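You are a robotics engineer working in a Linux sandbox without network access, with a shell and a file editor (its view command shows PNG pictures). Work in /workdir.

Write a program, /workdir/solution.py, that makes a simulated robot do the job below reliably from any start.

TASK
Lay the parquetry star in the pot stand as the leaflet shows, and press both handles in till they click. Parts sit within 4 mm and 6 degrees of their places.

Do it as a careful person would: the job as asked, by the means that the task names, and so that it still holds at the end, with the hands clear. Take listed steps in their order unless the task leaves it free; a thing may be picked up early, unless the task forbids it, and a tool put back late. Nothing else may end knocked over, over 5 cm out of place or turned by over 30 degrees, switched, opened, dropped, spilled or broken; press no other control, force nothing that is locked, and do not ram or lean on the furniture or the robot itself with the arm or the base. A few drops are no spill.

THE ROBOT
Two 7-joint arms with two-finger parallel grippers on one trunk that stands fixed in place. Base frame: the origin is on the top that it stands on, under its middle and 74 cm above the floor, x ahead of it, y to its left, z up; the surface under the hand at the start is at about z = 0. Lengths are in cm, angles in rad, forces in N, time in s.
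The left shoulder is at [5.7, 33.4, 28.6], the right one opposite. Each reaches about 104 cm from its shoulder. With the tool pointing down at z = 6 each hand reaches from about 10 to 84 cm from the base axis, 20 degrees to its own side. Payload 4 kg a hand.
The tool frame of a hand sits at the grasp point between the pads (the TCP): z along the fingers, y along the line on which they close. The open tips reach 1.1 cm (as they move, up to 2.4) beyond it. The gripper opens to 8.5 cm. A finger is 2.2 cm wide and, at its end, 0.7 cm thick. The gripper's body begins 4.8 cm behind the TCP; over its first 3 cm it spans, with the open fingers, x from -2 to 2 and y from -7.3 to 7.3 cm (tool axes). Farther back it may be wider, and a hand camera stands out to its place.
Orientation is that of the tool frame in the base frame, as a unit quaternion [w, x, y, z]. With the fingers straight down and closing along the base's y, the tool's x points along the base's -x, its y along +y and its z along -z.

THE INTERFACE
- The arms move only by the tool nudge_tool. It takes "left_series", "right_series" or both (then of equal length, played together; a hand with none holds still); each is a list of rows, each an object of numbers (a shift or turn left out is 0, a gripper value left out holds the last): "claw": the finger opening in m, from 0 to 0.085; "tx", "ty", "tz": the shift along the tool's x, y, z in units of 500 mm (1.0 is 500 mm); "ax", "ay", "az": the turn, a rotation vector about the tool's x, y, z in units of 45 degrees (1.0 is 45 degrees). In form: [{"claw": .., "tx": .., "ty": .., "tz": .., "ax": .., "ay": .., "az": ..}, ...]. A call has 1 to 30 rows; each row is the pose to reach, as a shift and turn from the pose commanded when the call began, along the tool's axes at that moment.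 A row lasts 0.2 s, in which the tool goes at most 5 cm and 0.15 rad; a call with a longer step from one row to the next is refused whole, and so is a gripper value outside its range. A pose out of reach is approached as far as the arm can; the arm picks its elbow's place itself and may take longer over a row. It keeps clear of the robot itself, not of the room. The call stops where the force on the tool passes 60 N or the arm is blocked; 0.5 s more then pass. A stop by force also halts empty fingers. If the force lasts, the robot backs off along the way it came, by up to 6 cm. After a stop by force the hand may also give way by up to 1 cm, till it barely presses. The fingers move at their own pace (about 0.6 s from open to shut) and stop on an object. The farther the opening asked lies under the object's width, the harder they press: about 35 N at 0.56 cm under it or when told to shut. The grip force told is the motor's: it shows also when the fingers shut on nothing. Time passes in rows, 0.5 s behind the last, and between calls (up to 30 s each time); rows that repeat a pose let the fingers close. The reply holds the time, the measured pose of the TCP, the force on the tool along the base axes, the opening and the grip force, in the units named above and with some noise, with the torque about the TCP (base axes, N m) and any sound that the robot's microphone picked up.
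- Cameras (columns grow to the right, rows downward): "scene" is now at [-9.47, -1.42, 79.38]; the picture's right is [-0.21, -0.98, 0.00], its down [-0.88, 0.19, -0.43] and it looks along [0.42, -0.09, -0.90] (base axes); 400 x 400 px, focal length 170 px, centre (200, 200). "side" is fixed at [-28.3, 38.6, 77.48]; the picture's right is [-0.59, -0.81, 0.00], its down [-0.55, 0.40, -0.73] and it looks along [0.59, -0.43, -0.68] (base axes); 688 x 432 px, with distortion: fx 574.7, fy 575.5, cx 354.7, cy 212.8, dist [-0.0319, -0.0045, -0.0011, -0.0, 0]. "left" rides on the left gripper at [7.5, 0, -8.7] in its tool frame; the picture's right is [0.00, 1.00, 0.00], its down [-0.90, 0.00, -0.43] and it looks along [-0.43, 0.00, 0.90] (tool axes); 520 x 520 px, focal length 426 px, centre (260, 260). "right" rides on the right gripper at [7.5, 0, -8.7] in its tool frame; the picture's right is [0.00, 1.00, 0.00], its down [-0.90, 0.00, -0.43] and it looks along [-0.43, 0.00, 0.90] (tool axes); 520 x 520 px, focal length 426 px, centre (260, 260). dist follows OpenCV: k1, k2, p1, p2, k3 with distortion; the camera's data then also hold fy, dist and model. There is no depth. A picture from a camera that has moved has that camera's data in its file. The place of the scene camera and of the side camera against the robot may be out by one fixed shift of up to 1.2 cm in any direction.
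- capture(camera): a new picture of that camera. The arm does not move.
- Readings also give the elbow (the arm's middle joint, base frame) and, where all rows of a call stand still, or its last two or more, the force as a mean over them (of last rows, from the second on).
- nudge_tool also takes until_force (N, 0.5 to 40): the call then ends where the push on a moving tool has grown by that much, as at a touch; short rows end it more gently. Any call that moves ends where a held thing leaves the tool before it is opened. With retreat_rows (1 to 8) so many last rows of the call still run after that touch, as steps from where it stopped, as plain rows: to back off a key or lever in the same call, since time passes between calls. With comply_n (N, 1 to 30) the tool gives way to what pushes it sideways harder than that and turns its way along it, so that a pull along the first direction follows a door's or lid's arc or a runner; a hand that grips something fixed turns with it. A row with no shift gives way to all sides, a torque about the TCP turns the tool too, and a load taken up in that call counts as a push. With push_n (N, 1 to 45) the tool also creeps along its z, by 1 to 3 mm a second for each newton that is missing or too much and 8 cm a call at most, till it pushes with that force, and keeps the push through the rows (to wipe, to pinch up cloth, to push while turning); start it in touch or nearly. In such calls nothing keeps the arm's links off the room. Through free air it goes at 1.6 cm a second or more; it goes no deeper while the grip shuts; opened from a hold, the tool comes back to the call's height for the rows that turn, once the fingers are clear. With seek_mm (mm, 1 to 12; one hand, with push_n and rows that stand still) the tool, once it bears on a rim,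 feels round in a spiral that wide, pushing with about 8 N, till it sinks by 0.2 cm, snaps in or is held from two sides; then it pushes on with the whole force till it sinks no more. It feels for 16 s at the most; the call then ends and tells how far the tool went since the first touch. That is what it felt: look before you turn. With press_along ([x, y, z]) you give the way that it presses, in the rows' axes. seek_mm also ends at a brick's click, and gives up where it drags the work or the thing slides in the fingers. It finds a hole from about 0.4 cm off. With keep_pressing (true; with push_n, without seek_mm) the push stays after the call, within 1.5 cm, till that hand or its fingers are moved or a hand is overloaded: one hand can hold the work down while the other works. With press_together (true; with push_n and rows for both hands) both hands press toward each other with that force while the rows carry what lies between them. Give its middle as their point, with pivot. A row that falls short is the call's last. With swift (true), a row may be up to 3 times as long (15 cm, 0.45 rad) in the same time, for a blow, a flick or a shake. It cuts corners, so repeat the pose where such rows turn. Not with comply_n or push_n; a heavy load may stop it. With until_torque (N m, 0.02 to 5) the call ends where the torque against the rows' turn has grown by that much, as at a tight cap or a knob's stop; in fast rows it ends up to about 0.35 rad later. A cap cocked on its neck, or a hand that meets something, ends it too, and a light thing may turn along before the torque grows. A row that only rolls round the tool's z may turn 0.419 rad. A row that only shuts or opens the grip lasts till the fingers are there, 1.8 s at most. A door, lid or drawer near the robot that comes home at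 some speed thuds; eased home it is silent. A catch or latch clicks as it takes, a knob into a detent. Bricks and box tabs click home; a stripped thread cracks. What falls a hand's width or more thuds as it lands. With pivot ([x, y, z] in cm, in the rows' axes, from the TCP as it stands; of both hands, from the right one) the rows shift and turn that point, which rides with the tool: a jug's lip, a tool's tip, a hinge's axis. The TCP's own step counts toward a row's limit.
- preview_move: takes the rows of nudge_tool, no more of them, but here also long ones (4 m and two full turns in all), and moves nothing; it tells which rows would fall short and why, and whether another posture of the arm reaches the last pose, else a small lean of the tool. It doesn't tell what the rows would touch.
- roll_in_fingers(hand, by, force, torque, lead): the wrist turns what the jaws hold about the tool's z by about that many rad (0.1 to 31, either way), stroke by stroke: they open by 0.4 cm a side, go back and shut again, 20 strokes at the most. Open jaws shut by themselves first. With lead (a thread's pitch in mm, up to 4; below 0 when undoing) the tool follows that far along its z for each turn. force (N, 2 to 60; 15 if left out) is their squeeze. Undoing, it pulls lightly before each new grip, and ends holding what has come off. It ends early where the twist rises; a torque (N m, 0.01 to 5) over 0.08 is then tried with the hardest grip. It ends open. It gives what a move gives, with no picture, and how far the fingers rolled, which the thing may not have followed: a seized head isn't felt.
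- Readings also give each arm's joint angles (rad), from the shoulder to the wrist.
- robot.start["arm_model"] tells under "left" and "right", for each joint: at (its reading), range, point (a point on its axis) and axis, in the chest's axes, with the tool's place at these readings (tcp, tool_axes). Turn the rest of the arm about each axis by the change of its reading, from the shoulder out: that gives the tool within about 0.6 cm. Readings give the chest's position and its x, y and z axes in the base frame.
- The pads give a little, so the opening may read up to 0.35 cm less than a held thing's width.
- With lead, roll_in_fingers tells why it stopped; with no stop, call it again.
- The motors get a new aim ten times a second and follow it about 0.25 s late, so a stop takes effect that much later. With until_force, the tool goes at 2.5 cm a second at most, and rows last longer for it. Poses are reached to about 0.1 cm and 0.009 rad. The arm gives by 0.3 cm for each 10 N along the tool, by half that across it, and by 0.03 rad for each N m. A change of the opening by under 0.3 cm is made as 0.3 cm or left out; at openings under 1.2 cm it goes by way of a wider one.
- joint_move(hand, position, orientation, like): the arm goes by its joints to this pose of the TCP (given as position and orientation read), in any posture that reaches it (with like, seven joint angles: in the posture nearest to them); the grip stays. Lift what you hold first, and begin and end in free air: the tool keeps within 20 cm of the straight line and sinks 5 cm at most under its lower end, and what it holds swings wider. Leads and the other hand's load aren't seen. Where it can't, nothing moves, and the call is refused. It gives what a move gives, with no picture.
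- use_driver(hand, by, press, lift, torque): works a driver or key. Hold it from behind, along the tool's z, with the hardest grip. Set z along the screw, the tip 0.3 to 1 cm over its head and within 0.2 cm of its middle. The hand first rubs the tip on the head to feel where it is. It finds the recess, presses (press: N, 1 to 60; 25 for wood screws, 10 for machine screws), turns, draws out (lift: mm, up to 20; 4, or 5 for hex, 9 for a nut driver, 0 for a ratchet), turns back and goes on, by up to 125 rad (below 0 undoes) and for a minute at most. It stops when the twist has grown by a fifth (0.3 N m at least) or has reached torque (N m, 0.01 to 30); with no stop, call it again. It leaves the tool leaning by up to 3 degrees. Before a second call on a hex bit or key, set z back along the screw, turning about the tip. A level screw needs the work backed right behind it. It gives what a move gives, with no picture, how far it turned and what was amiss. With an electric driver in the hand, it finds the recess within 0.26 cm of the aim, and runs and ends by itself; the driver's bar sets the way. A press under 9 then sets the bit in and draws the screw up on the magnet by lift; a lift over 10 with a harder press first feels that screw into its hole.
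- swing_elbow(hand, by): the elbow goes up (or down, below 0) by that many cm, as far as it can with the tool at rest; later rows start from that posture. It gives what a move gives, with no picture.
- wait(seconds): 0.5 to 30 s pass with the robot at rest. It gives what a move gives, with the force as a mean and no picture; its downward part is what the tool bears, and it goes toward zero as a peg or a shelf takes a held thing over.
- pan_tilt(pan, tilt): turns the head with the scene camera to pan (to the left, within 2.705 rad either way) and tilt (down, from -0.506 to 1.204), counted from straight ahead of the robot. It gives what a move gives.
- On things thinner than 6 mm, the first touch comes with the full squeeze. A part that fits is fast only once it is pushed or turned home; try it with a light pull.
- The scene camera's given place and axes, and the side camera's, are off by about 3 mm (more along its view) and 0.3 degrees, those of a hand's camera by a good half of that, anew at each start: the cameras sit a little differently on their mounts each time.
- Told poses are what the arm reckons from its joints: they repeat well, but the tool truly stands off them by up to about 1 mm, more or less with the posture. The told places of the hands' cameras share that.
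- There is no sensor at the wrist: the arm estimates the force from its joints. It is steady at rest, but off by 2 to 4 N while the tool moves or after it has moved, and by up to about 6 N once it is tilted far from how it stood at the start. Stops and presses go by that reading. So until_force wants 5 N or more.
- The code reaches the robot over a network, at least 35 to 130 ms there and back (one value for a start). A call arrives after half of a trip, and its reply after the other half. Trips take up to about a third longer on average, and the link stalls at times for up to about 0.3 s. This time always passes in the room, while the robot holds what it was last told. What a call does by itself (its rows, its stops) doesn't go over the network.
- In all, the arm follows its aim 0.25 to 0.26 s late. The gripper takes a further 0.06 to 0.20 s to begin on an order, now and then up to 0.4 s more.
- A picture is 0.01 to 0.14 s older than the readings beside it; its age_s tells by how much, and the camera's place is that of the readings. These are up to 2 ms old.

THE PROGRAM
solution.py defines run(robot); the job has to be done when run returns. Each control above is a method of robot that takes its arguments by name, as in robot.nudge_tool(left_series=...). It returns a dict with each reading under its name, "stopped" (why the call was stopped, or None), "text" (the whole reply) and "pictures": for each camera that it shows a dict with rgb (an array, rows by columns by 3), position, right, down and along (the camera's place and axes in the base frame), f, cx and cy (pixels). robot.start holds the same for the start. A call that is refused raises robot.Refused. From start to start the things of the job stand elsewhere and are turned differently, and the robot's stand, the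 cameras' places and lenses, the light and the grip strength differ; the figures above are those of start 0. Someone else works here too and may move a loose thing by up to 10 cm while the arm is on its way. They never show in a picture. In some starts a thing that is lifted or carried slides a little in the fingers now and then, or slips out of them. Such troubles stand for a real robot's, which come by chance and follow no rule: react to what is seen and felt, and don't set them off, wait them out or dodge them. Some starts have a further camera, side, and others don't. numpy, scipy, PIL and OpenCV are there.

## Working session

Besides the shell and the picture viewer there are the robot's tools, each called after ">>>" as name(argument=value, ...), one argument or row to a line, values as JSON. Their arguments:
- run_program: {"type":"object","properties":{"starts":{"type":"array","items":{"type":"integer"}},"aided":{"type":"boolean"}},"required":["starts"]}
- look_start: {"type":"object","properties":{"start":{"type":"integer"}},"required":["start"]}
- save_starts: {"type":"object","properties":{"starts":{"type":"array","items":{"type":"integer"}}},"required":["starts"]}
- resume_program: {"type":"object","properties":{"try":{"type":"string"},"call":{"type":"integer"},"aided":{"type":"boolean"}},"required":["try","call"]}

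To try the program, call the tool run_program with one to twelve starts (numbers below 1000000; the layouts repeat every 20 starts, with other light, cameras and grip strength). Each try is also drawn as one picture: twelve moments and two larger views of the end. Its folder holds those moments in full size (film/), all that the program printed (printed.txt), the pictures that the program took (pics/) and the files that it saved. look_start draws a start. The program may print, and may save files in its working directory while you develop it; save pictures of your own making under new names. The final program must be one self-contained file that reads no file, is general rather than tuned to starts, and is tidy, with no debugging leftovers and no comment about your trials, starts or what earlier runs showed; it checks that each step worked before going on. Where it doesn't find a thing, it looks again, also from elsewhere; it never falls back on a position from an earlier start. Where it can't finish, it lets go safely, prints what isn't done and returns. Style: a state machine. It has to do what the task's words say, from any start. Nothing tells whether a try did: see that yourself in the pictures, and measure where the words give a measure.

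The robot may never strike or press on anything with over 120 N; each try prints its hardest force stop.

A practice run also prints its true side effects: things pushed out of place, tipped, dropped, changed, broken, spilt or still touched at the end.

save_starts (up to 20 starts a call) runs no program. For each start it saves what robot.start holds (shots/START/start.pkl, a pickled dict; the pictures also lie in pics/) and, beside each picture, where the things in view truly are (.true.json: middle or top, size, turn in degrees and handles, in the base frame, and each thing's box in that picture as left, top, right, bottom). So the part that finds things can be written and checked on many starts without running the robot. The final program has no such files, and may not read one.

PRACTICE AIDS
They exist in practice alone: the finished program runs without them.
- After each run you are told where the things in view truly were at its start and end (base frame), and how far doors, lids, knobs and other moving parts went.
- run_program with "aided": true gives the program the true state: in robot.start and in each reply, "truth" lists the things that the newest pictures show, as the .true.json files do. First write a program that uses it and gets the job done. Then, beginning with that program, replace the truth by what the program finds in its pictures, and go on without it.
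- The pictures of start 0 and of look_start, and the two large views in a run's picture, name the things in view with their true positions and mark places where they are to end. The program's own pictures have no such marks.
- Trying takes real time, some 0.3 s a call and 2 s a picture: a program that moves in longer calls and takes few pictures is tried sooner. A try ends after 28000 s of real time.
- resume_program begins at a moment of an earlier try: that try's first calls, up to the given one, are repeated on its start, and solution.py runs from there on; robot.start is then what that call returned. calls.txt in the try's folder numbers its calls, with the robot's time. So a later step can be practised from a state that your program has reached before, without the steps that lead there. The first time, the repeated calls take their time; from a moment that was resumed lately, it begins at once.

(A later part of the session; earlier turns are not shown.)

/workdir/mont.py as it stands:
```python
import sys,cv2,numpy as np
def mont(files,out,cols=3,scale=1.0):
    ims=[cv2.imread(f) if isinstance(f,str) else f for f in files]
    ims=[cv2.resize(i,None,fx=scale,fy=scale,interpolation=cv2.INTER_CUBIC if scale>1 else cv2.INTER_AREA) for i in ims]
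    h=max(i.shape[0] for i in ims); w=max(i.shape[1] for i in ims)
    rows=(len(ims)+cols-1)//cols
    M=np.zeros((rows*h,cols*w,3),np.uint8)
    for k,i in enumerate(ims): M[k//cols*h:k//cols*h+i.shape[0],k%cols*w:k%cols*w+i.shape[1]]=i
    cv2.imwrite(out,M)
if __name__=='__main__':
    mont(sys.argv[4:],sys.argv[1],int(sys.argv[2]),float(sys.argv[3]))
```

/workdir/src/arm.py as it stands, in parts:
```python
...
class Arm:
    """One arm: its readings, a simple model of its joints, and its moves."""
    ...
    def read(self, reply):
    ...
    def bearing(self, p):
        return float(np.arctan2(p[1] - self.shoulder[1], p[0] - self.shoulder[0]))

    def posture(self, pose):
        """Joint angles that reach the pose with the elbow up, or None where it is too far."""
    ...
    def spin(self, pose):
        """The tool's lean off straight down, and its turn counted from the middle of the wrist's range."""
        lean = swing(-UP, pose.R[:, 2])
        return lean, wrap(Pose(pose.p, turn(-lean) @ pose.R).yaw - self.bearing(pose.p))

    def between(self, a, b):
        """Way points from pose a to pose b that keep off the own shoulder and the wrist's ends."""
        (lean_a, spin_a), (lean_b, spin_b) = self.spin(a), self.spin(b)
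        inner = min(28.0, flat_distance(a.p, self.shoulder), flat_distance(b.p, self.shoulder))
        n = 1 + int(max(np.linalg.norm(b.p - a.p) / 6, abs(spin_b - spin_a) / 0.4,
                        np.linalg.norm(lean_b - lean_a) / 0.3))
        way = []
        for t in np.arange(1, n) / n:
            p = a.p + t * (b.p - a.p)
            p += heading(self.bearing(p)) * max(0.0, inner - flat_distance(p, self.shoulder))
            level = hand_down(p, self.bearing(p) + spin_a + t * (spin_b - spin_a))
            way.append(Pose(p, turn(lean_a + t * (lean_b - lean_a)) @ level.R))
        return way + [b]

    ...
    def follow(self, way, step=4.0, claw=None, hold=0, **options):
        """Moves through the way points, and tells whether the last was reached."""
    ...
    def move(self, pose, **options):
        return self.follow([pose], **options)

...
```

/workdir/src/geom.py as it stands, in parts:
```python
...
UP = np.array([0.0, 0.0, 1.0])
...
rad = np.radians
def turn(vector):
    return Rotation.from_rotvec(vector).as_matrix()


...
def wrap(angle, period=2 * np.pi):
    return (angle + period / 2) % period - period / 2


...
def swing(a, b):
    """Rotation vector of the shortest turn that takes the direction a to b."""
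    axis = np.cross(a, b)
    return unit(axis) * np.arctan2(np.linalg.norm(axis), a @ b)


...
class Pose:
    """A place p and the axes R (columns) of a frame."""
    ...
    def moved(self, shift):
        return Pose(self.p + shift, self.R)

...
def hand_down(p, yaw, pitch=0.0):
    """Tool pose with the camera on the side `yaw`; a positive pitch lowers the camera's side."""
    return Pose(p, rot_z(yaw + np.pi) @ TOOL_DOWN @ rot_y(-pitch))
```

>>> run_program(
  starts=[101,104,106,109,112,114,117,119],
)

```text
start 101: the program ran to its end; ended at 40 s after 21 calls; force stops 0; side effects: none; picture: runs/007_start101/film.png
truly, at the start (base frame, cm): cream diamond middle [43.6, 35.2, 0.7], turned -73.0 degrees; black diamond middle [23.2, 11.5, 1.6], turned -14.0 degrees; cream diamond middle [23.2, -28.7, 1.6], turned -14.0 degrees; black diamond middle [32.0, -22.1, 1.6], turned 24.0 degrees; cream diamond middle [46.4, 8.6, 1.3], turned -88.0 degrees; black diamond middle [42.4, -31.5, 1.6], turned 94.0 degrees; red diamond middle [32.0, 12.1, 1.6], turned 24.0 degrees; red diamond middle [23.2, 18.7, 1.6], turned -14.0 degrees; red diamond middle [40.8, 18.7, 1.6], turned -8.0 degrees; red diamond middle [18.6, -7.6, 1.6], turned -94.0 degrees; red diamond middle [41.7, -21.6, 1.6], turned 126.0 degrees; red diamond middle [32.0, -29.3, 1.6], turned 24.0 degrees; bar handle middle [43.9, 24.7, 1.5], turned -70.0 degrees; bar handle middle [29.0, -42.1, 1.2], turned -138.0 degrees; parquetry leaflet middle [59.8, -7.5, 13.3], turned -91.0 degrees; pot stand middle [32.0, -5.0, 1.8], turned -90.0 degrees
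truly, at the end (base frame, cm): cream diamond middle [43.6, 35.2, 0.7], turned -73.0 degrees; black diamond middle [23.2, 11.5, 1.6], turned -14.0 degrees; cream diamond middle [23.2, -28.7, 1.6], turned -14.0 degrees; black diamond middle [32.0, -22.1, 1.6], turned 24.0 degrees; cream diamond middle [46.4, 8.6, 1.3], turned -88.0 degrees; black diamond middle [42.4, -31.5, 1.6], turned 94.0 degrees; red diamond middle [32.0, 12.1, 1.6], turned 24.0 degrees; red diamond middle [23.2, 18.7, 1.6], turned -14.0 degrees; red diamond middle [40.8, 18.7, 1.6], turned -8.0 degrees; red diamond middle [18.6, -7.6, 1.6], turned -94.0 degrees; red diamond middle [41.7, -21.6, 1.6], turned 126.0 degrees; red diamond middle [32.0, -29.3, 1.6], turned 24.0 degrees; bar handle middle [43.9, 24.7, 1.5], turned -70.0 degrees; bar handle middle [29.0, -42.1, 1.2], turned -138.0 degrees
left True [-1.04   0.061 -0.079  1.758  0.003  1.323  0.   ] [-0.96  0.06  0.    1.76 -0.    1.32 -0.  ]
right True [-0.846  0.056  0.126  1.759 -0.005  1.326  0.01 ] [-0.96  0.06  0.    1.76  0.    1.33 -0.  ]
True True 0.0 [-0.714 -0.415 -0.281  2.133 -0.342  1.016  0.557] [-0.2  -0.39  0.    2.14 -0.11  0.96  0.24]
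[ 0.0023  0.0051 -1.    ] [37.01 35.82 45.19]
True True 0.0032712205846015634 [-0.92  -0.66  -1.075  1.894 -0.536  1.154 -0.072] [ 1.   -0.07  0.    1.92  0.42  1.08 -1.16]
[-0.0014  0.0014 -1.    ] [37.09  9.89 45.15]
True True 0.0 [-0.487 -0.356 -0.942  1.976 -0.099  0.984 -0.44 ] [ 0.89 -0.17  0.    2.    0.39  1.05 -1.04]
[-0.0047 -0.0045 -1.    ] [ 37.04 -14.96  45.11]
True True 0.0 [-0.251 -0.34   0.197  2.11  -0.154  0.969  0.518] [-0.55 -0.33  0.    2.11 -0.27  0.99  0.66]
[-9.0e-04  1.1e-03 -1.0e+00] [ 36.99 -42.07  45.12]

start 104: the program ran to its end; ended at 40 s after 21 calls; force stops 0; side effects: none; picture: runs/007_start104/film.png
truly, at the start (base frame, cm): cream diamond middle [32.0, 14.3, 1.6], turned 24.0 degrees; black diamond middle [23.2, 6.5, 1.6], turned -14.0 degrees; cream diamond middle [23.2, -33.7, 1.6], turned -14.0 degrees; black diamond middle [32.0, -27.1, 1.6], turned 24.0 degrees; cream diamond middle [40.8, 6.5, 1.6], turned -8.0 degrees; black diamond middle [45.8, -34.6, 1.5], turned 79.0 degrees; red diamond middle [32.0, 7.1, 1.6], turned 24.0 degrees; red diamond middle [23.2, 13.7, 1.6], turned -14.0 degrees; red diamond middle [43.3, 15.6, 1.6], turned 139.0 degrees; red diamond middle [23.2, -26.5, 1.6], turned -14.0 degrees; red diamond middle [40.8, -26.5, 1.6], turned -8.0 degrees; red diamond middle [32.4, -36.4, 1.6], turned 12.0 degrees; bar handle middle [33.5, 29.5, 0.6], turned 160.0 degrees; bar handle middle [32.0, -47.5, 1.1], turned -61.0 degrees; parquetry leaflet middle [61.7, -8.7, 13.3], turned -88.0 degrees; pot stand middle [32.0, -10.0, 1.8], turned -90.0 degrees
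truly, at the end (base frame, cm): cream diamond middle [32.0, 14.3, 1.6], turned 24.0 degrees; black diamond middle [23.2, 6.5, 1.6], turned -14.0 degrees; cream diamond middle [23.2, -33.7, 1.6], turned -14.0 degrees; black diamond middle [32.0, -27.1, 1.6], turned 24.0 degrees; cream diamond middle [40.8, 6.5, 1.6], turned -8.0 degrees; black diamond middle [45.8, -34.6, 1.5], turned 79.0 degrees; red diamond middle [32.0, 7.1, 1.6], turned 24.0 degrees; red diamond middle [23.2, 13.7, 1.6], turned -14.0 degrees; red diamond middle [43.3, 15.6, 1.6], turned 139.0 degrees; red diamond middle [23.2, -26.5, 1.6], turned -14.0 degrees; red diamond middle [40.8, -26.5, 1.6], turned -8.0 degrees; red diamond middle [32.4, -36.4, 1.6], turned 12.0 degrees; bar handle middle [33.5, 29.5, 0.6], turned 160.0 degrees; bar handle middle [32.0, -47.5, 1.1], turned -61.0 degrees
left True [-0.838  0.054  0.134  1.761 -0.007  1.325  0.017] [-0.96  0.06  0.    1.76 -0.    1.32  0.01]
right True [-1.07   0.061 -0.108  1.754  0.003  1.323  0.   ] [-0.96  0.06  0.    1.76 -0.    1.32  0.  ]
True True 0.0 [-0.503 -0.398 -0.161  2.138 -0.251  0.984  0.436] [-0.2  -0.39  0.    2.14 -0.11  0.96  0.24]
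[ 0.0029  0.0013 -1.    ] [36.94 35.92 45.14]
True True 0.003267359092970862 [-0.792 -0.503 -1.162  1.89  -0.321  1.054 -0.312] [ 1.   -0.07  0.    1.92  0.42  1.08 -1.16]
[-0.0018  0.0044 -1.    ] [37.02  9.87 45.13]
True True 0.0 [-0.607 -0.422 -0.969  1.976 -0.209  1.002 -0.314] [ 0.89 -0.17  0.    2.    0.39  1.05 -1.04]
[-0.0018 -0.0021 -1.    ] [ 37.01 -14.87  45.12]
True True 0.0 [-0.384 -0.33   0.117  2.107 -0.211  0.983  0.585] [-0.55 -0.33  0.    2.11 -0.27  0.99  0.66]
[-0.0023  0.004  -1.    ] [ 37.03 -42.1   45.09]

start 106: the program ran to its end; ended at 38 s after 22 calls; force stops 0; side effects: none; picture: runs/007_start106/film.png
truly, at the start (base frame, cm): cream diamond middle [31.4, 27.6, 0.7], turned -83.0 degrees; black diamond middle [18.2, 1.5, 1.6], turned -14.0 degrees; cream diamond middle [18.2, -38.7, 1.6], turned -14.0 degrees; black diamond middle [27.0, -32.1, 1.6], turned 24.0 degrees; cream diamond middle [38.3, 2.0, 1.6], turned 127.0 degrees; black diamond middle [35.8, -38.7, 1.6], turned -8.0 degrees; red diamond middle [27.0, 2.1, 1.6], turned 24.0 degrees; red diamond middle [18.2, 8.7, 1.6], turned -14.0 degrees; red diamond middle [38.3, 18.2, 1.6], turned 174.0 degrees; red diamond middle [18.2, -31.5, 1.6], turned -14.0 degrees; red diamond middle [35.8, -31.5, 1.6], turned -8.0 degrees; red diamond middle [27.0, -39.3, 1.6], turned 24.0 degrees; bar handle middle [45.0, 11.3, 0.6], turned -106.0 degrees; bar handle middle [29.7, -52.7, 0.9], turned -56.0 degrees; parquetry leaflet middle [54.5, -15.0, 13.3], turned -90.0 degrees; pot stand middle [27.0, -15.0, 1.8], turned -90.0 degrees
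truly, at the end (base frame, cm): cream diamond middle [31.4, 27.6, 0.7], turned -83.0 degrees; black diamond middle [18.2, 1.5, 1.6], turned -14.0 degrees; cream diamond middle [18.2, -38.7, 1.6], turned -14.0 degrees; black diamond middle [27.0, -32.1, 1.6], turned 24.0 degrees; cream diamond middle [38.3, 2.0, 1.6], turned 127.0 degrees; black diamond middle [35.8, -38.7, 1.6], turned -8.0 degrees; red diamond middle [27.0, 2.1, 1.6], turned 24.0 degrees; red diamond middle [18.2, 8.7, 1.6], turned -14.0 degrees; red diamond middle [38.3, 18.2, 1.6], turned 174.0 degrees; red diamond middle [18.2, -31.5, 1.6], turned -14.0 degrees; red diamond middle [35.8, -31.5, 1.6], turned -8.0 degrees; red diamond middle [27.0, -39.3, 1.6], turned 24.0 degrees; bar handle middle [45.0, 11.3, 0.6], turned -106.0 degrees; bar handle middle [29.7, -52.7, 0.9], turned -56.0 degrees
left False [ 0.667  0.298  0.201  1.468 -0.063  1.442  2.553] [ 0.53  0.3   0.    1.46 -0.01  1.44  2.49]
right True [-0.908  0.056  0.059  1.761 -0.003  1.323  0.007] [-0.96  0.06  0.    1.76 -0.    1.32  0.  ]
True True 0.0 [ 0.265 -0.422  0.265  2.147  0.127  0.958 -0.051] [-0.2  -0.39  0.    2.14 -0.11  0.96  0.24]
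[ 0.0033 -0.0019 -1.    ] [36.99 36.15 45.23]
True True 0.00329242405756067 [ 0.3   -0.063 -0.646  1.897  0.37   1.061 -1.089] [ 1.   -0.07  0.    1.92  0.42  1.08 -1.16]
[-0.0011  0.0076 -1.    ] [37.04  9.96 45.19]
True True 0.0 [-0.607 -0.429 -0.963  1.979 -0.218  1.    -0.311] [ 0.89 -0.17  0.    2.    0.39  1.05 -1.04]
[ 0.0016  0.0016 -1.    ] [ 37.02 -14.93  45.16]
True True 0.0 [-0.384 -0.332  0.115  2.11  -0.211  0.977  0.59 ] [-0.55 -0.33  0.    2.11 -0.27  0.99  0.66]
[ 7.0e-04  2.8e-03 -1.0e+00] [ 37.07 -42.    45.09]

start 109: the program ran to its end; ended at 37 s after 21 calls; force stops 0; side effects: none; picture: runs/007_start109/film.png
truly, at the start (base frame, cm): cream diamond middle [40.8, 31.7, 1.6], turned 121.0 degrees; black diamond middle [24.7, 22.4, 1.6], turned 165.0 degrees; cream diamond middle [23.2, -18.7, 1.6], turned -14.0 degrees; black diamond middle [32.0, -12.1, 1.6], turned 24.0 degrees; cream diamond middle [44.3, 20.1, 1.6], turned -7.0 degrees; black diamond middle [40.8, -18.7, 1.6], turned -8.0 degrees; red diamond middle [35.5, 21.8, 1.6], turned -135.0 degrees; red diamond middle [18.9, 28.9, 1.6], turned 179.0 degrees; red diamond middle [41.9, 41.5, 1.3], turned 86.0 degrees; red diamond middle [23.2, -11.5, 1.6], turned -14.0 degrees; red diamond middle [40.8, -11.5, 1.6], turned -8.0 degrees; red diamond middle [32.0, -19.3, 1.6], turned 24.0 degrees; bar handle middle [32.1, 41.0, 1.1], turned 63.0 degrees; bar handle middle [28.3, -29.7, 1.6], turned -90.0 degrees; parquetry leaflet middle [61.6, 5.2, 13.3], turned -89.0 degrees; pot stand middle [32.0, 5.0, 1.8], turned -90.0 degrees
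truly, at the end (base frame, cm): cream diamond middle [40.8, 31.7, 1.6], turned 121.0 degrees; black diamond middle [24.7, 22.4, 1.6], turned 165.0 degrees; cream diamond middle [23.2, -18.7, 1.6], turned -14.0 degrees; black diamond middle [32.0, -12.1, 1.6], turned 24.0 degrees; cream diamond middle [44.3, 20.1, 1.6], turned -7.0 degrees; black diamond middle [40.8, -18.7, 1.6], turned -8.0 degrees; red diamond middle [35.5, 21.8, 1.6], turned -135.0 degrees; red diamond middle [18.9, 28.9, 1.6], turned 179.0 degrees; red diamond middle [41.9, 41.5, 1.3], turned 86.0 degrees; red diamond middle [23.2, -11.5, 1.6], turned -14.0 degrees; red diamond middle [40.8, -11.5, 1.6], turned -8.0 degrees; red diamond middle [32.0, -19.3, 1.6], turned 24.0 degrees; bar handle middle [32.1, 41.0, 1.1], turned 63.0 degrees; bar handle middle [28.3, -29.7, 1.6], turned -90.0 degrees
left True [-0.812  0.054  0.166  1.763 -0.012  1.325  0.019] [-0.96  0.06  0.    1.76 -0.    1.32  0.  ]
right False [ 0.066  0.253 -0.208  1.431  0.063  1.468  1.662] [0.23 0.24 0.   1.44 0.01 1.46 1.71]
True True 0.0 [-0.483 -0.394 -0.155  2.133 -0.236  0.984  0.417] [-0.2  -0.39  0.    2.14 -0.11  0.96  0.24]
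[ 1.3e-03  5.0e-04 -1.0e+00] [37.07 36.02 45.26]
True True 0.0032465535733762307 [-0.778 -0.489 -1.166  1.89  -0.3    1.044 -0.339] [ 1.   -0.07  0.    1.92  0.42  1.08 -1.16]
[ 1.8e-03  3.0e-04 -1.0e+00] [37.13  9.99 45.23]
True True 0.0 [ 0.257 -0.185 -0.497  1.988  0.251  1.005 -0.864] [ 0.89 -0.17  0.    2.    0.39  1.05 -1.04]
[-2.8e-03  4.0e-04 -1.0e+00] [ 37.06 -14.98  45.13]
True True 0.0 [ 0.295 -0.421  0.504  2.115  0.126  0.965  0.175] [-0.55 -0.33  0.    2.11 -0.27  0.99  0.66]
[-0.0012 -0.0028 -1.    ] [ 37.16 -41.95  45.2 ]

start 112: the program ran to its end; ended at 40 s after 21 calls; force stops 0; side effects: none; picture: runs/007_start112/film.png
truly, at the start (base frame, cm): cream diamond middle [27.0, 19.3, 1.6], turned 24.0 degrees; black diamond middle [18.2, 11.5, 1.6], turned -14.0 degrees; cream diamond middle [18.2, -28.7, 1.6], turned -14.0 degrees; black diamond middle [27.0, -22.1, 1.6], turned 24.0 degrees; cream diamond middle [39.7, 15.7, 1.6], turned -130.0 degrees; black diamond middle [35.8, -28.7, 1.6], turned -8.0 degrees; red diamond middle [27.0, 12.1, 1.6], turned 24.0 degrees; red diamond middle [18.2, 18.7, 1.6], turned -14.0 degrees; red diamond middle [41.6, 24.5, 1.3], turned 146.0 degrees; red diamond middle [18.2, -21.5, 1.6], turned -14.0 degrees; red diamond middle [35.8, -21.5, 1.6], turned -8.0 degrees; red diamond middle [27.0, -29.3, 1.6], turned 24.0 degrees; bar handle middle [33.9, 26.8, 1.5], turned 4.0 degrees; bar handle middle [36.5, -36.8, 1.5], turned -179.0 degrees; parquetry leaflet middle [55.6, -6.7, 13.3], turned -87.0 degrees; pot stand middle [27.0, -5.0, 1.8], turned -90.0 degrees
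truly, at the end (base frame, cm): cream diamond middle [27.0, 19.3, 1.6], turned 24.0 degrees; black diamond middle [18.2, 11.5, 1.6], turned -14.0 degrees; cream diamond middle [18.2, -28.7, 1.6], turned -14.0 degrees; black diamond middle [27.0, -22.1, 1.6], turned 24.0 degrees; cream diamond middle [39.7, 15.7, 1.6], turned -130.0 degrees; black diamond middle [35.8, -28.7, 1.6], turned -8.0 degrees; red diamond middle [27.0, 12.1, 1.6], turned 24.0 degrees; red diamond middle [18.2, 18.7, 1.6], turned -14.0 degrees; red diamond middle [41.6, 24.5, 1.3], turned 146.0 degrees; red diamond middle [18.2, -21.5, 1.6], turned -14.0 degrees; red diamond middle [35.8, -21.5, 1.6], turned -8.0 degrees; red diamond middle [27.0, -29.3, 1.6], turned 24.0 degrees; bar handle middle [33.9, 26.8, 1.5], turned 4.0 degrees; bar handle middle [36.5, -36.8, 1.5], turned -179.0 degrees
left True [-0.948  0.058  0.023  1.758 -0.005  1.325  0.016] [-0.96  0.06  0.    1.76 -0.    1.32  0.01]
right True [-0.845  0.056  0.129  1.761 -0.01   1.326  0.016] [-0.96  0.06  0.    1.76 -0.    1.32  0.  ]
True True 0.0 [-0.618 -0.401 -0.232  2.133 -0.298  1.     0.499] [-0.2  -0.39  0.    2.14 -0.1   0.96  0.24]
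[ 0.      0.0028 -1.    ] [36.97 35.88 45.1 ]
True True 0.0032690879493540537 [-0.852 -0.585 -1.115  1.897 -0.438  1.093 -0.183] [ 1.   -0.07  0.    1.92  0.42  1.08 -1.16]
[ 0.0035  0.0011 -1.    ] [36.89  9.94 45.11]
True True 0.0 [-0.476 -0.356 -0.935  1.979 -0.094  0.979 -0.45 ] [ 0.89 -0.17  0.    2.    0.39  1.05 -1.04]
[ 8.e-04 -1.e-03 -1.e+00] [ 36.97 -14.92  45.12]
True True 0.0 [-0.262 -0.344  0.195  2.114 -0.161  0.969  0.527] [-0.55 -0.33  0.    2.11 -0.27  0.99  0.66]
[ 0.0044  0.0012 -1.    ] [ 36.91 -42.06  45.15]

start 114: the program ran to its end; ended at 39 s after 21 calls; force stops 0; side effects: none; picture: runs/007_start114/film.png
truly, at the start (base frame, cm): cream diamond middle [35.9, 27.1, 1.2], turned 73.0 degrees; black diamond middle [27.9, 8.0, 1.6], turned 101.0 degrees; cream diamond middle [23.2, -33.7, 1.6], turned -14.0 degrees; black diamond middle [32.0, -27.1, 1.6], turned 24.0 degrees; cream diamond middle [45.1, 6.2, 1.6], turned 90.0 degrees; black diamond middle [45.0, -35.4, 1.6], turned -11.0 degrees; red diamond middle [46.0, 14.4, 1.4], turned -89.0 degrees; red diamond middle [26.1, 16.4, 1.6], turned 13.0 degrees; red diamond middle [38.0, 14.6, 1.6], turned -164.0 degrees; red diamond middle [23.2, -26.5, 1.6], turned -14.0 degrees; red diamond middle [40.8, -26.5, 1.6], turned -8.0 degrees; red diamond middle [32.0, -34.3, 1.6], turned 24.0 degrees; bar handle middle [32.0, 21.2, 3.5], turned -90.0 degrees; bar handle middle [23.1, -46.1, 1.0], turned -91.0 degrees; parquetry leaflet middle [60.3, -7.0, 13.3], turned -91.0 degrees; pot stand middle [32.0, -10.0, 1.8], turned -90.0 degrees
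truly, at the end (base frame, cm): cream diamond middle [35.9, 27.1, 1.2], turned 73.0 degrees; black diamond middle [27.9, 8.0, 1.6], turned 101.0 degrees; cream diamond middle [23.2, -33.7, 1.6], turned -14.0 degrees; black diamond middle [32.0, -27.1, 1.6], turned 24.0 degrees; cream diamond middle [45.1, 6.2, 1.6], turned 90.0 degrees; black diamond middle [45.0, -35.4, 1.6], turned -11.0 degrees; red diamond middle [46.0, 14.4, 1.4], turned -89.0 degrees; red diamond middle [26.1, 16.4, 1.6], turned 13.0 degrees; red diamond middle [38.0, 14.6, 1.6], turned -164.0 degrees; red diamond middle [23.2, -26.5, 1.6], turned -14.0 degrees; red diamond middle [40.8, -26.5, 1.6], turned -8.0 degrees; red diamond middle [32.0, -34.3, 1.6], turned 24.0 degrees; bar handle middle [32.0, 21.2, 3.5], turned -90.0 degrees; bar handle middle [23.1, -46.1, 1.0], turned -91.0 degrees
left True [-0.806  0.059  0.169  1.756 -0.01   1.33   0.021] [-0.96  0.06  0.    1.75  0.    1.33  0.  ]
right True [-1.038  0.061 -0.087  1.756  0.01   1.325 -0.01 ] [-0.96  0.06  0.    1.76  0.    1.32 -0.01]
True True 0.0 [-0.482 -0.396 -0.157  2.136 -0.232  0.979  0.41 ] [-0.2  -0.39  0.    2.14 -0.1   0.96  0.24]
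[ 0.001   0.0043 -1.    ] [37.05 35.98 45.14]
True True 0.0033182174321253186 [-0.782 -0.485 -1.169  1.89  -0.302  1.047 -0.333] [ 1.   -0.07  0.    1.92  0.42  1.08 -1.17]
[-0.0036  0.0032 -1.    ] [37.16  9.93 45.16]
True True 0.0 [-0.604 -0.429 -0.958  1.981 -0.222  0.998 -0.304] [ 0.89 -0.17  0.    2.    0.39  1.05 -1.04]
[ 4.0e-04  1.8e-03 -1.0e+00] [ 37.04 -15.02  45.13]
True True 0.0 [-0.391 -0.332  0.108  2.108 -0.211  0.979  0.585] [-0.55 -0.33  0.    2.11 -0.27  0.99  0.66]
[-0.001  0.001 -1.   ] [ 37.09 -42.05  45.1 ]

start 117: the program ran to its end; ended at 40 s after 21 calls; force stops 0; side effects: none; picture: runs/007_start117/film.png
truly, at the start (base frame, cm): cream diamond middle [35.2, 38.2, 0.7], turned -178.0 degrees; black diamond middle [22.7, 25.7, 1.6], turned 31.0 degrees; cream diamond middle [23.2, -23.7, 1.6], turned -14.0 degrees; black diamond middle [32.0, -17.1, 1.6], turned 24.0 degrees; cream diamond middle [40.8, 16.5, 1.6], turned -8.0 degrees; black diamond middle [43.0, -24.0, 1.6], turned -92.0 degrees; red diamond middle [32.0, 17.1, 1.6], turned 24.0 degrees; red diamond middle [17.9, 3.7, 1.4], turned -79.0 degrees; red diamond middle [42.5, 24.7, 1.6], turned 156.0 degrees; red diamond middle [23.2, -16.5, 1.6], turned -14.0 degrees; red diamond middle [40.8, -16.5, 1.6], turned -8.0 degrees; red diamond middle [32.0, -24.3, 1.6], turned 24.0 degrees; bar handle middle [32.0, 31.2, 3.5], turned -90.0 degrees; bar handle middle [31.4, -36.4, 0.9], turned -89.0 degrees; pot stand middle [32.0, 0.0, 1.8], turned -90.0 degrees; parquetry project board middle [32.0, 0.0, 1.2], turned -90.0 degrees
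truly, at the end (base frame, cm): cream diamond middle [35.2, 38.2, 0.7], turned -178.0 degrees; black diamond middle [22.7, 25.7, 1.6], turned 31.0 degrees; cream diamond middle [23.2, -23.7, 1.6], turned -14.0 degrees; black diamond middle [32.0, -17.1, 1.6], turned 24.0 degrees; cream diamond middle [40.8, 16.5, 1.6], turned -8.0 degrees; black diamond middle [43.0, -24.0, 1.6], turned -92.0 degrees; red diamond middle [32.0, 17.1, 1.6], turned 24.0 degrees; red diamond middle [17.9, 3.7, 1.4], turned -79.0 degrees; red diamond middle [42.5, 24.7, 1.6], turned 156.0 degrees; red diamond middle [23.2, -16.5, 1.6], turned -14.0 degrees; red diamond middle [40.8, -16.5, 1.6], turned -8.0 degrees; red diamond middle [32.0, -24.3, 1.6], turned 24.0 degrees; bar handle middle [32.0, 31.2, 3.5], turned -90.0 degrees; bar handle middle [31.4, -36.4, 0.9], turned -89.0 degrees
left True [-1.098  0.066 -0.143  1.749  0.009  1.33  -0.009] [-0.96  0.06  0.    1.75 -0.    1.33  0.  ]
right True [-0.838  0.054  0.138  1.763 -0.01   1.325  0.016] [-0.96  0.06  0.    1.76 -0.    1.32  0.  ]
True True 0.0 [-0.77  -0.419 -0.305  2.131 -0.372  1.03   0.6  ] [-0.2  -0.39  0.    2.14 -0.11  0.96  0.24]
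[ 0.0033  0.0025 -1.    ] [37.05 35.98 45.2 ]
True True 0.0032890741052432064 [-0.951 -0.7   -1.056  1.892 -0.579  1.187 -0.024] [ 1.   -0.07  0.    1.92  0.42  1.08 -1.16]
[-0.002   0.0049 -1.    ] [37.04  9.95 45.11]
True True 0.0 [-0.469 -0.353 -0.935  1.977 -0.089  0.981 -0.456] [ 0.89 -0.17  0.    2.    0.39  1.05 -1.04]
[-0.     -0.0016 -1.    ] [ 37.   -14.9   45.13]
True True 0.0 [-0.265 -0.342  0.192  2.112 -0.164  0.969  0.529] [-0.55 -0.33  0.    2.11 -0.27  0.99  0.66]
[ 0.0031  0.0043 -1.    ] [ 37.02 -42.03  45.16]

start 119: the program ran to its end; ended at 40 s after 21 calls; force stops 0; side effects: none; picture: runs/007_start119/film.png
truly, at the start (base frame, cm): cream diamond middle [32.0, 24.3, 1.6], turned 24.0 degrees; black diamond middle [23.2, 16.5, 1.6], turned -14.0 degrees; cream diamond middle [23.2, -23.7, 1.6], turned -14.0 degrees; black diamond middle [32.0, -17.1, 1.6], turned 24.0 degrees; cream diamond middle [40.8, 16.5, 1.6], turned -8.0 degrees; black diamond middle [45.3, -26.4, 1.6], turned 70.0 degrees; red diamond middle [32.0, 17.1, 1.6], turned 24.0 degrees; red diamond middle [23.8, 26.9, 1.6], turned 69.0 degrees; red diamond middle [49.6, 22.7, 0.7], turned 168.0 degrees; red diamond middle [23.2, -16.5, 1.6], turned -14.0 degrees; red diamond middle [40.8, -16.5, 1.6], turned -8.0 degrees; red diamond middle [36.2, -24.6, 1.6], turned -11.0 degrees; bar handle middle [39.2, 37.7, 1.1], turned 145.0 degrees; bar handle middle [47.0, -40.7, 0.6], turned -176.0 degrees; pot stand middle [32.0, 0.0, 1.8], turned -90.0 degrees; parquetry project board middle [32.0, 0.0, 1.2], turned -90.0 degrees
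truly, at the end (base frame, cm): cream diamond middle [32.0, 24.3, 1.6], turned 24.0 degrees; black diamond middle [23.2, 16.5, 1.6], turned -14.0 degrees; cream diamond middle [23.2, -23.7, 1.6], turned -14.0 degrees; black diamond middle [32.0, -17.1, 1.6], turned 24.0 degrees; cream diamond middle [40.8, 16.5, 1.6], turned -8.0 degrees; black diamond middle [45.3, -26.4, 1.6], turned 70.0 degrees; red diamond middle [32.0, 17.1, 1.6], turned 24.0 degrees; red diamond middle [23.8, 26.9, 1.6], turned 69.0 degrees; red diamond middle [49.6, 22.7, 0.7], turned 168.0 degrees; red diamond middle [23.2, -16.5, 1.6], turned -14.0 degrees; red diamond middle [40.8, -16.5, 1.6], turned -8.0 degrees; red diamond middle [36.2, -24.6, 1.6], turned -11.0 degrees; bar handle middle [39.2, 37.7, 1.1], turned 145.0 degrees; bar handle middle [47.0, -40.7, 0.6], turned -176.0 degrees
left True [-0.969  0.059 -0.002  1.758 -0.003  1.323  0.005] [-0.96  0.06  0.    1.76 -0.    1.32  0.  ]
right True [-0.89   0.058  0.08   1.759 -0.005  1.325  0.014] [-0.96  0.06  0.    1.76 -0.    1.32  0.  ]
True True 0.0 [-0.635 -0.405 -0.236  2.135 -0.311  1.004  0.513] [-0.2  -0.39  0.    2.14 -0.11  0.96  0.24]
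[ 8.e-04  3.e-04 -1.e+00] [37.02 36.   45.14]
True True 0.0032350632382377284 [-0.869 -0.597 -1.114  1.89  -0.454  1.11  -0.166] [ 1.   -0.07  0.    1.92  0.42  1.08 -1.16]
[-0.0041  0.0012 -1.    ] [37.07 10.05 45.15]
True True 0.0 [-0.614 -0.429 -0.972  1.976 -0.215  1.004 -0.311] [ 0.89 -0.17  0.    2.    0.39  1.05 -1.04]
[-0.0011 -0.0052 -1.    ] [ 37.04 -14.87  45.11]
True True 0.0 [-0.38  -0.335  0.12   2.112 -0.209  0.977  0.585] [-0.55 -0.33  0.    2.11 -0.27  0.99  0.66]
[ 0.0015  0.0016 -1.    ] [ 36.98 -42.03  45.14]
```

```bash
cd /workdir && python3 - <<'EOF'
import glob,cv2,numpy as np
from mont import mont
fs=[]
for s in (101,106,109,114):
    f=sorted(glob.glob(f'runs/007_start{s}/pics/*.png')); f=[x for x in f if '/000_' not in x and 'scene' not in x]
    fs+=[cv2.imread(x)[::-1,::-1] for x in f]
mont(fs,'v/a.png',4,0.75)
EOF
```

```text
(no output)
```

View /workdir/v/a.png

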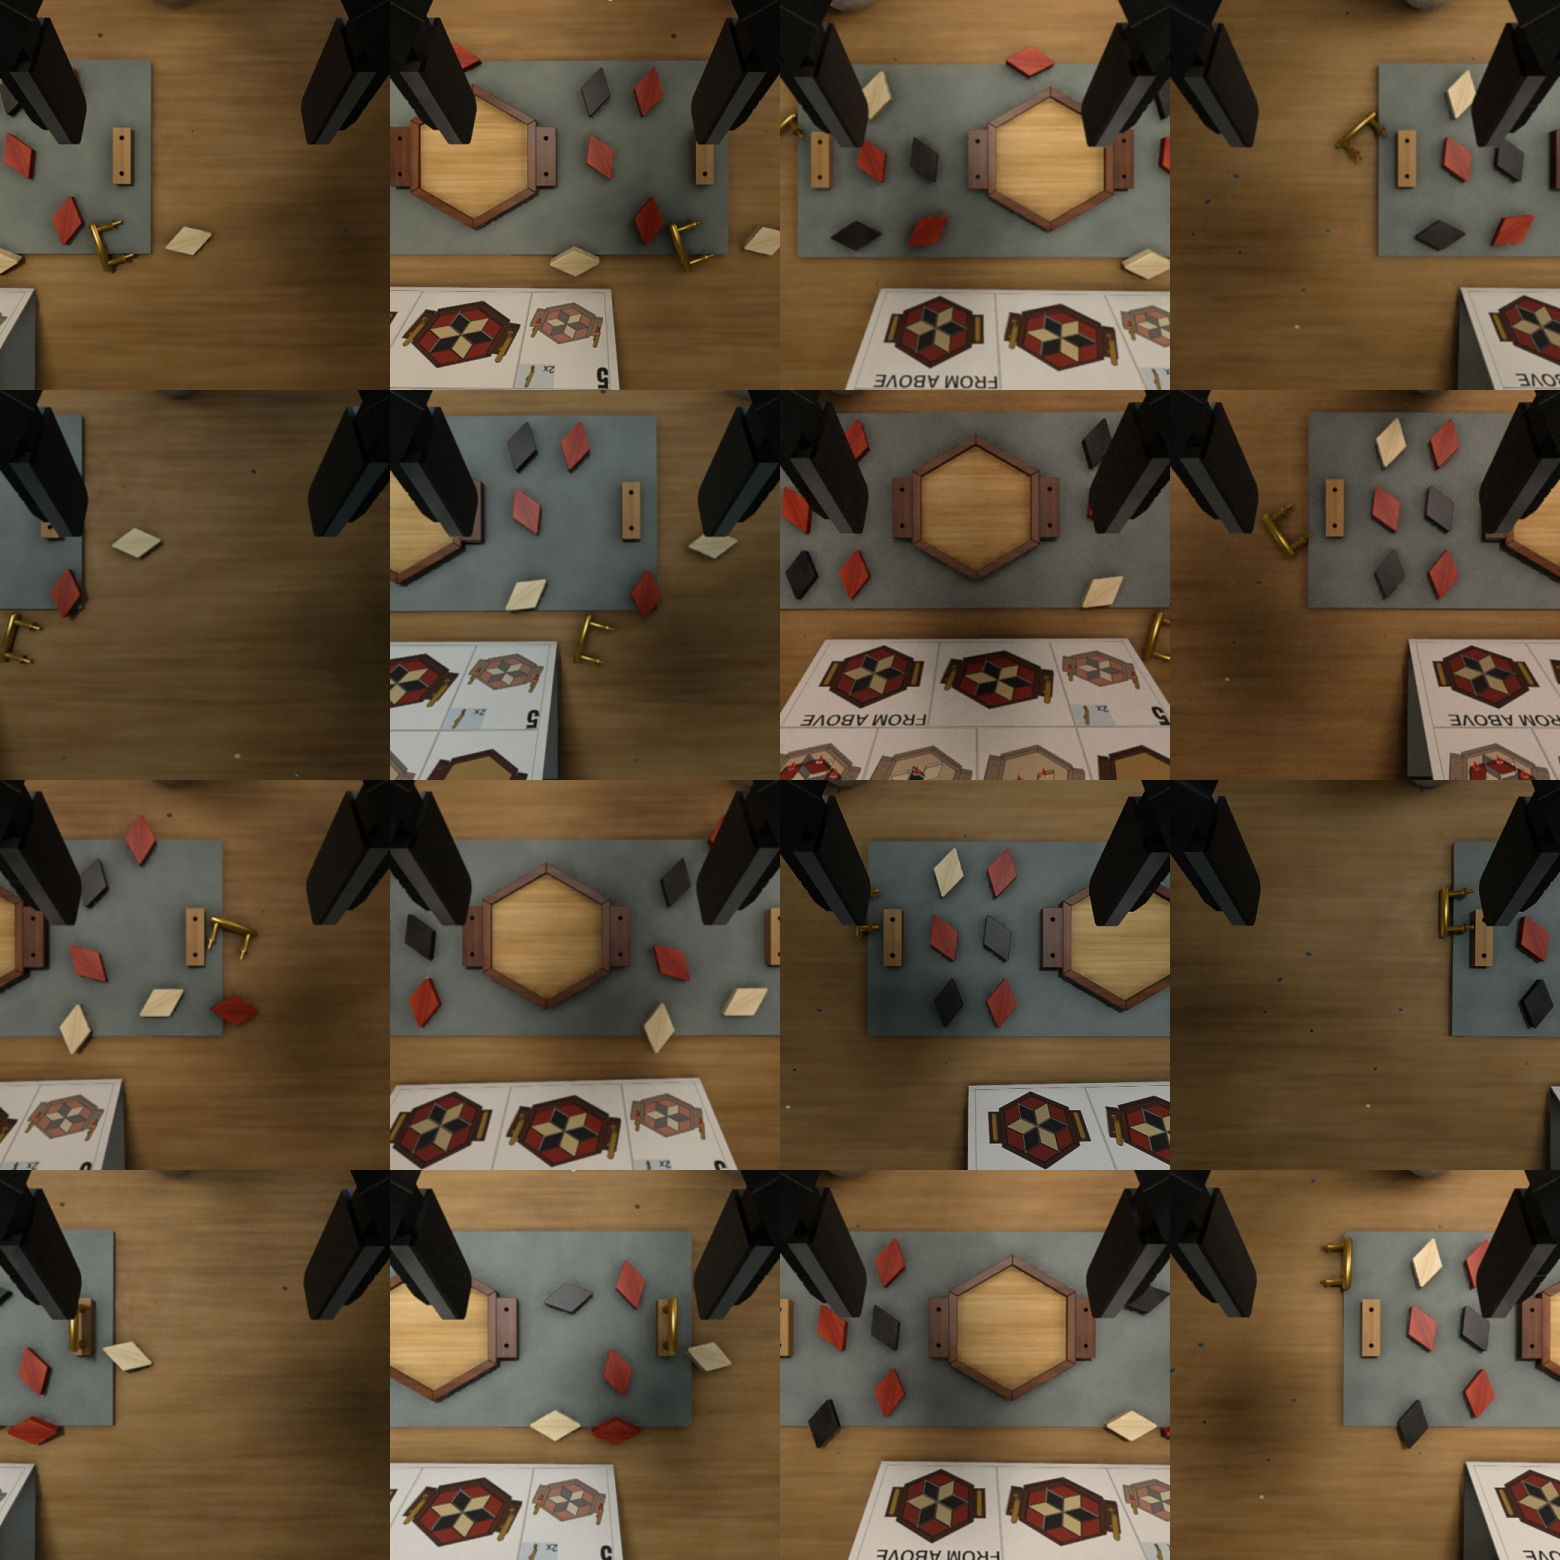

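```bash
cd /workdir && sed -n '70,82p' runs/006_start16/calls.txt | tr '\n' ';'; python3 - <<'EOF'
s=open('src/arm.py').read()
s=s.replace('''        (lean_a, spin_a), (lean_b, spin_b) = self.spin(a), self.spin(b)
''','''        (lean_a, spin_a), (lean_b, spin_b) = self.spin(a), self.spin(b)
        if a is self.aim and abs(spin_a) > 1.5:
            wound = -self.sign * self.joints[6]
            spin_a = wound + wrap(spin_a - wound)
''')
open('src/arm.py','w').write(s)
EOF
cat > src/dbg.py <<'EOF'
def tr(d,name):
    T=d.get('truth',[]); T=T.get('things',[]) if isinstance(T,dict) else T
    return [(t['centre'],t['yaw'],t['tilt']) for t in T if name in t['name']]
def extra(d): return {k:v for k,v in d.items() if not k.startswith(('left','right','chest','head','text','truth','pictures','time'))}
class Spy:
    def __init__(s,r): s.r=r; s.start=r.start; s.Refused=r.Refused
    def __getattr__(s,n):
        def f(**k):
            s.last=getattr(s.r,n)(**k); return s.last
        return f
EOF
cat src/geom.py src/arm.py src/dbg.py > solution.py; cat >> solution.py <<'EOF'
def run(robot):
    import pickle
    robot=Spy(robot)
    d=robot.wait(seconds=0.5); robot.start.update({k:v for k,v in d.items() if k!='pictures'})
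    a=Arm(robot,'right')
    a.move(a.aim.moved(8*UP))
    T=hand_down([32,-9.85,14],rad(90))
    print(a.follow(a.between(a.aim,T),claw=0),a.joints)
    a.move(T.moved(-4.8*UP))
    print(a.move(T.moved(-7*UP),step=0.2,until_force=6),a.pose.p)
    for k in range(12):
        a.move(a.aim.moved(-0.15*UP),hold=2); a.aim=Pose([32,-9.85,8.6-0.15*(k+1)],T.R) if 0 else a.aim
        e=extra(robot.last); c=robot.capture(camera='right'); print(a.pose.p,a.aim.p.round(2),a.force,a.width,tr(c,'handle')[-1],e)
        if len(e)>1: print(robot.last.get('text'))
    a.move(T); c=robot.capture(camera='right')
    # is the stand fixed?
    T=hand_down([28,-2,4.5],rad(0)); a.follow(a.between(a.aim,T.moved(9*UP))); a.move(T)
    a.move(T.moved([-5,0,0]),step=0.3,until_force=12); print(a.pose.p,a.force); a.move(a.aim.moved([0.5,0,10]))
    c=robot.capture(camera='right'); print(tr(c,'stand'),tr(c,'board'))
EOF
```

```text
70 69.2 s capture;71 70.5 s nudge_tool;72 70.5 s capture;73 71.8 s nudge_tool;74 71.9 s capture;75 73.3 s nudge_tool;76 73.4 s capture;77 74.4 s nudge_tool;78 74.5 s capture;79 76.2 s nudge_tool;80 77.7 s nudge_tool;81 77.8 s capture;82 78.7 s nudge_tool;
```

>>> resume_program(
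  try="runs/006_start16",
  call=78,
  aided=true,
)

```text
start 16: the program ran to its end; ended at 102 s after 36 calls; force stops 0; side effects: none; picture: runs/008_start16/film.png
truly, at the start (base frame, cm): cream diamond middle [32.0, 24.3, 1.6], turned 24.0 degrees; black diamond middle [23.2, 16.5, 1.6], turned -14.0 degrees; cream diamond middle [23.2, -23.7, 1.6], turned -14.0 degrees; black diamond middle [32.0, -17.1, 1.6], turned 24.0 degrees; cream diamond middle [40.8, 16.5, 1.6], turned -8.0 degrees; black diamond middle [44.6, -25.5, 1.6], turned 157.0 degrees; red diamond middle [32.0, 17.1, 1.6], turned 24.0 degrees; red diamond middle [20.2, 24.8, 1.6], turned -64.0 degrees; red diamond middle [32.6, 38.5, 0.7], turned -17.0 degrees; red diamond middle [17.9, -3.6, 1.4], turned -101.0 degrees; red diamond middle [40.8, -16.5, 1.6], turned -8.0 degrees; red diamond middle [32.0, -24.3, 1.6], turned 24.0 degrees; bar handle middle [40.9, 32.5, 1.5], turned -68.0 degrees; bar handle middle [37.9, -44.1, 0.6], turned -95.0 degrees; pot stand middle [32.0, 0.0, 1.8], turned -90.0 degrees; parquetry project board middle [32.0, 0.0, 1.2], turned -90.0 degrees
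truly, at the end (base frame, cm): cream diamond middle [32.0, 24.3, 1.6], turned 24.0 degrees; black diamond middle [23.2, 16.5, 1.6], turned -14.0 degrees; cream diamond middle [23.2, -23.7, 1.6], turned -14.0 degrees; black diamond middle [35.2, 1.8, 2.6], turned 30.0 degrees; cream diamond middle [40.8, 16.5, 1.6], turned -8.0 degrees; black diamond middle [44.6, -25.5, 1.6], turned 157.0 degrees; red diamond middle [32.0, 17.1, 1.6], turned 24.0 degrees; red diamond middle [20.2, 24.8, 1.6], turned -64.0 degrees; red diamond middle [32.6, 38.5, 0.7], turned -17.0 degrees; red diamond middle [17.9, -3.6, 1.4], turned -101.0 degrees; red diamond middle [40.8, -16.5, 1.6], turned -8.0 degrees; red diamond middle [32.0, -24.3, 1.6], turned 24.0 degrees; bar handle middle [40.9, 32.5, 1.5], turned -68.0 degrees; bar handle middle [32.0, -9.8, 3.9], turned -90.0 degrees; pot stand middle [32.0, 0.0, 1.8], turned -90.0 degrees; parquetry project board middle [32.0, 0.0, 1.2], turned -90.0 degrees
False [ 0.775  1.079  1.635  2.463 -1.147  2.049 -3.061]
False [ 31.67 -14.51  15.35]
[ 31.67 -14.51  15.24] [ 31.67 -14.51  15.2 ] [0.3 0.3 2.9] 0.0 ([32.0, -9.8, 3.9], -90.0, 0) {'stopped': None}
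[ 31.65 -14.5   15.02] [ 31.67 -14.51  15.05] [0.  0.8 2.8] 0.0 ([32.0, -9.8, 3.9], -90.0, 0) {'stopped': None}
[ 31.67 -14.51  14.91] [ 31.67 -14.51  14.9 ] [0.1 1.3 3. ] 0.0 ([32.0, -9.8, 3.9], -90.0, 0) {'stopped': None}
[ 31.68 -14.5   14.73] [ 31.67 -14.51  14.75] [-0.3  1.2  3.8] 0.0 ([32.0, -9.8, 3.9], -90.0, 0) {'stopped': None}
[ 31.67 -14.5   14.63] [ 31.67 -14.51  14.6 ] [-0.3  1.   3.8] 0.0 ([32.0, -9.8, 3.9], -90.0, 0) {'stopped': None}
[ 31.7  -14.49  14.43] [ 31.67 -14.51  14.45] [-0.2  1.   3.9] 0.0 ([32.0, -9.8, 3.9], -90.0, 0) {'stopped': None}
[ 31.66 -14.5   14.21] [ 31.67 -14.51  14.3 ] [-0.4  0.8  4.1] 0.0 ([32.0, -9.8, 3.9], -90.0, 0) {'stopped': None}
[ 31.67 -14.5   14.13] [ 31.67 -14.51  14.15] [-1.   1.   3.9] 0.0 ([32.0, -9.8, 3.9], -90.0, 0) {'stopped': None}
[ 31.67 -14.5   13.9 ] [ 31.67 -14.51  14.  ] [-0.5  0.8  3.4] 0.0 ([32.0, -9.8, 3.9], -90.0, 0) {'stopped': None}
[ 31.67 -14.46  13.84] [ 31.67 -14.51  13.85] [-0.9  0.5  3.6] 0.0 ([32.0, -9.8, 3.9], -90.0, 0) {'stopped': None}
[ 31.67 -14.47  13.64] [ 31.67 -14.51  13.7 ] [-0.4  0.4  3.8] 0.0 ([32.0, -9.8, 3.9], -90.0, 0) {'stopped': None}
[ 31.68 -14.46  13.54] [ 31.67 -14.51  13.55] [-0.2  0.3  3.9] 0.0 ([32.0, -9.8, 3.9], -90.0, 0) {'stopped': None}
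[ 31.24 -14.36  13.1 ] [ 1.1 -0.6  2.8]
[([32.0, 0.0, 1.8], -90.0, 0)] [([32.0, 0.0, 1.2], -90.0, 0)]
```

```bash
cd /workdir && python3 - <<'EOF'
s=open('src/arm.py').read()
s=s.replace('''        if a is self.aim and abs(spin_a) > 1.5:
            wound = -self.sign * self.joints[6]
            spin_a = wound + wrap(spin_a - wound)
''','')
s=s.replace('''        lean = swing(-UP, pose.R[:, 2])
        return lean, wrap(Pose(pose.p, turn(-lean) @ pose.R).yaw - self.bearing(pose.p))
''','''        lean = swing(-UP, pose.R[:, 2])
        q = self.joints if pose is self.aim else self.posture(pose)
        wound = 0.0 if q is None else -self.sign * (q[4] + q[6])
        return lean, wound + wrap(Pose(pose.p, turn(-lean) @ pose.R).yaw - self.bearing(pose.p) - wound)
''')
open('src/arm.py','w').write(s)
t=open('solution.py').read()
t=t[t.index('def run(robot)'):]
open('solution.py','w').write(open('src/geom.py').read()+s+open('src/dbg.py').read()+t.replace("print(a.follow(a.between(a.aim,T),claw=0),a.joints)","ok=a.follow(a.between(a.aim,T),claw=0); print(ok,a.joints)\n    if not ok: return").replace("a.move(a.aim.moved(-0.15*UP),hold=2); a.aim=Pose([32,-9.85,8.6-0.15*(k+1)],T.R) if 0 else a.aim","G=a.aim.moved(-0.15*UP); a.move(G,hold=2); a.aim=G").replace("if len(e)>1: print(robot.last.get('text'))","if a.force[2]>48: break"))
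EOF
```

```text
(no output)
```

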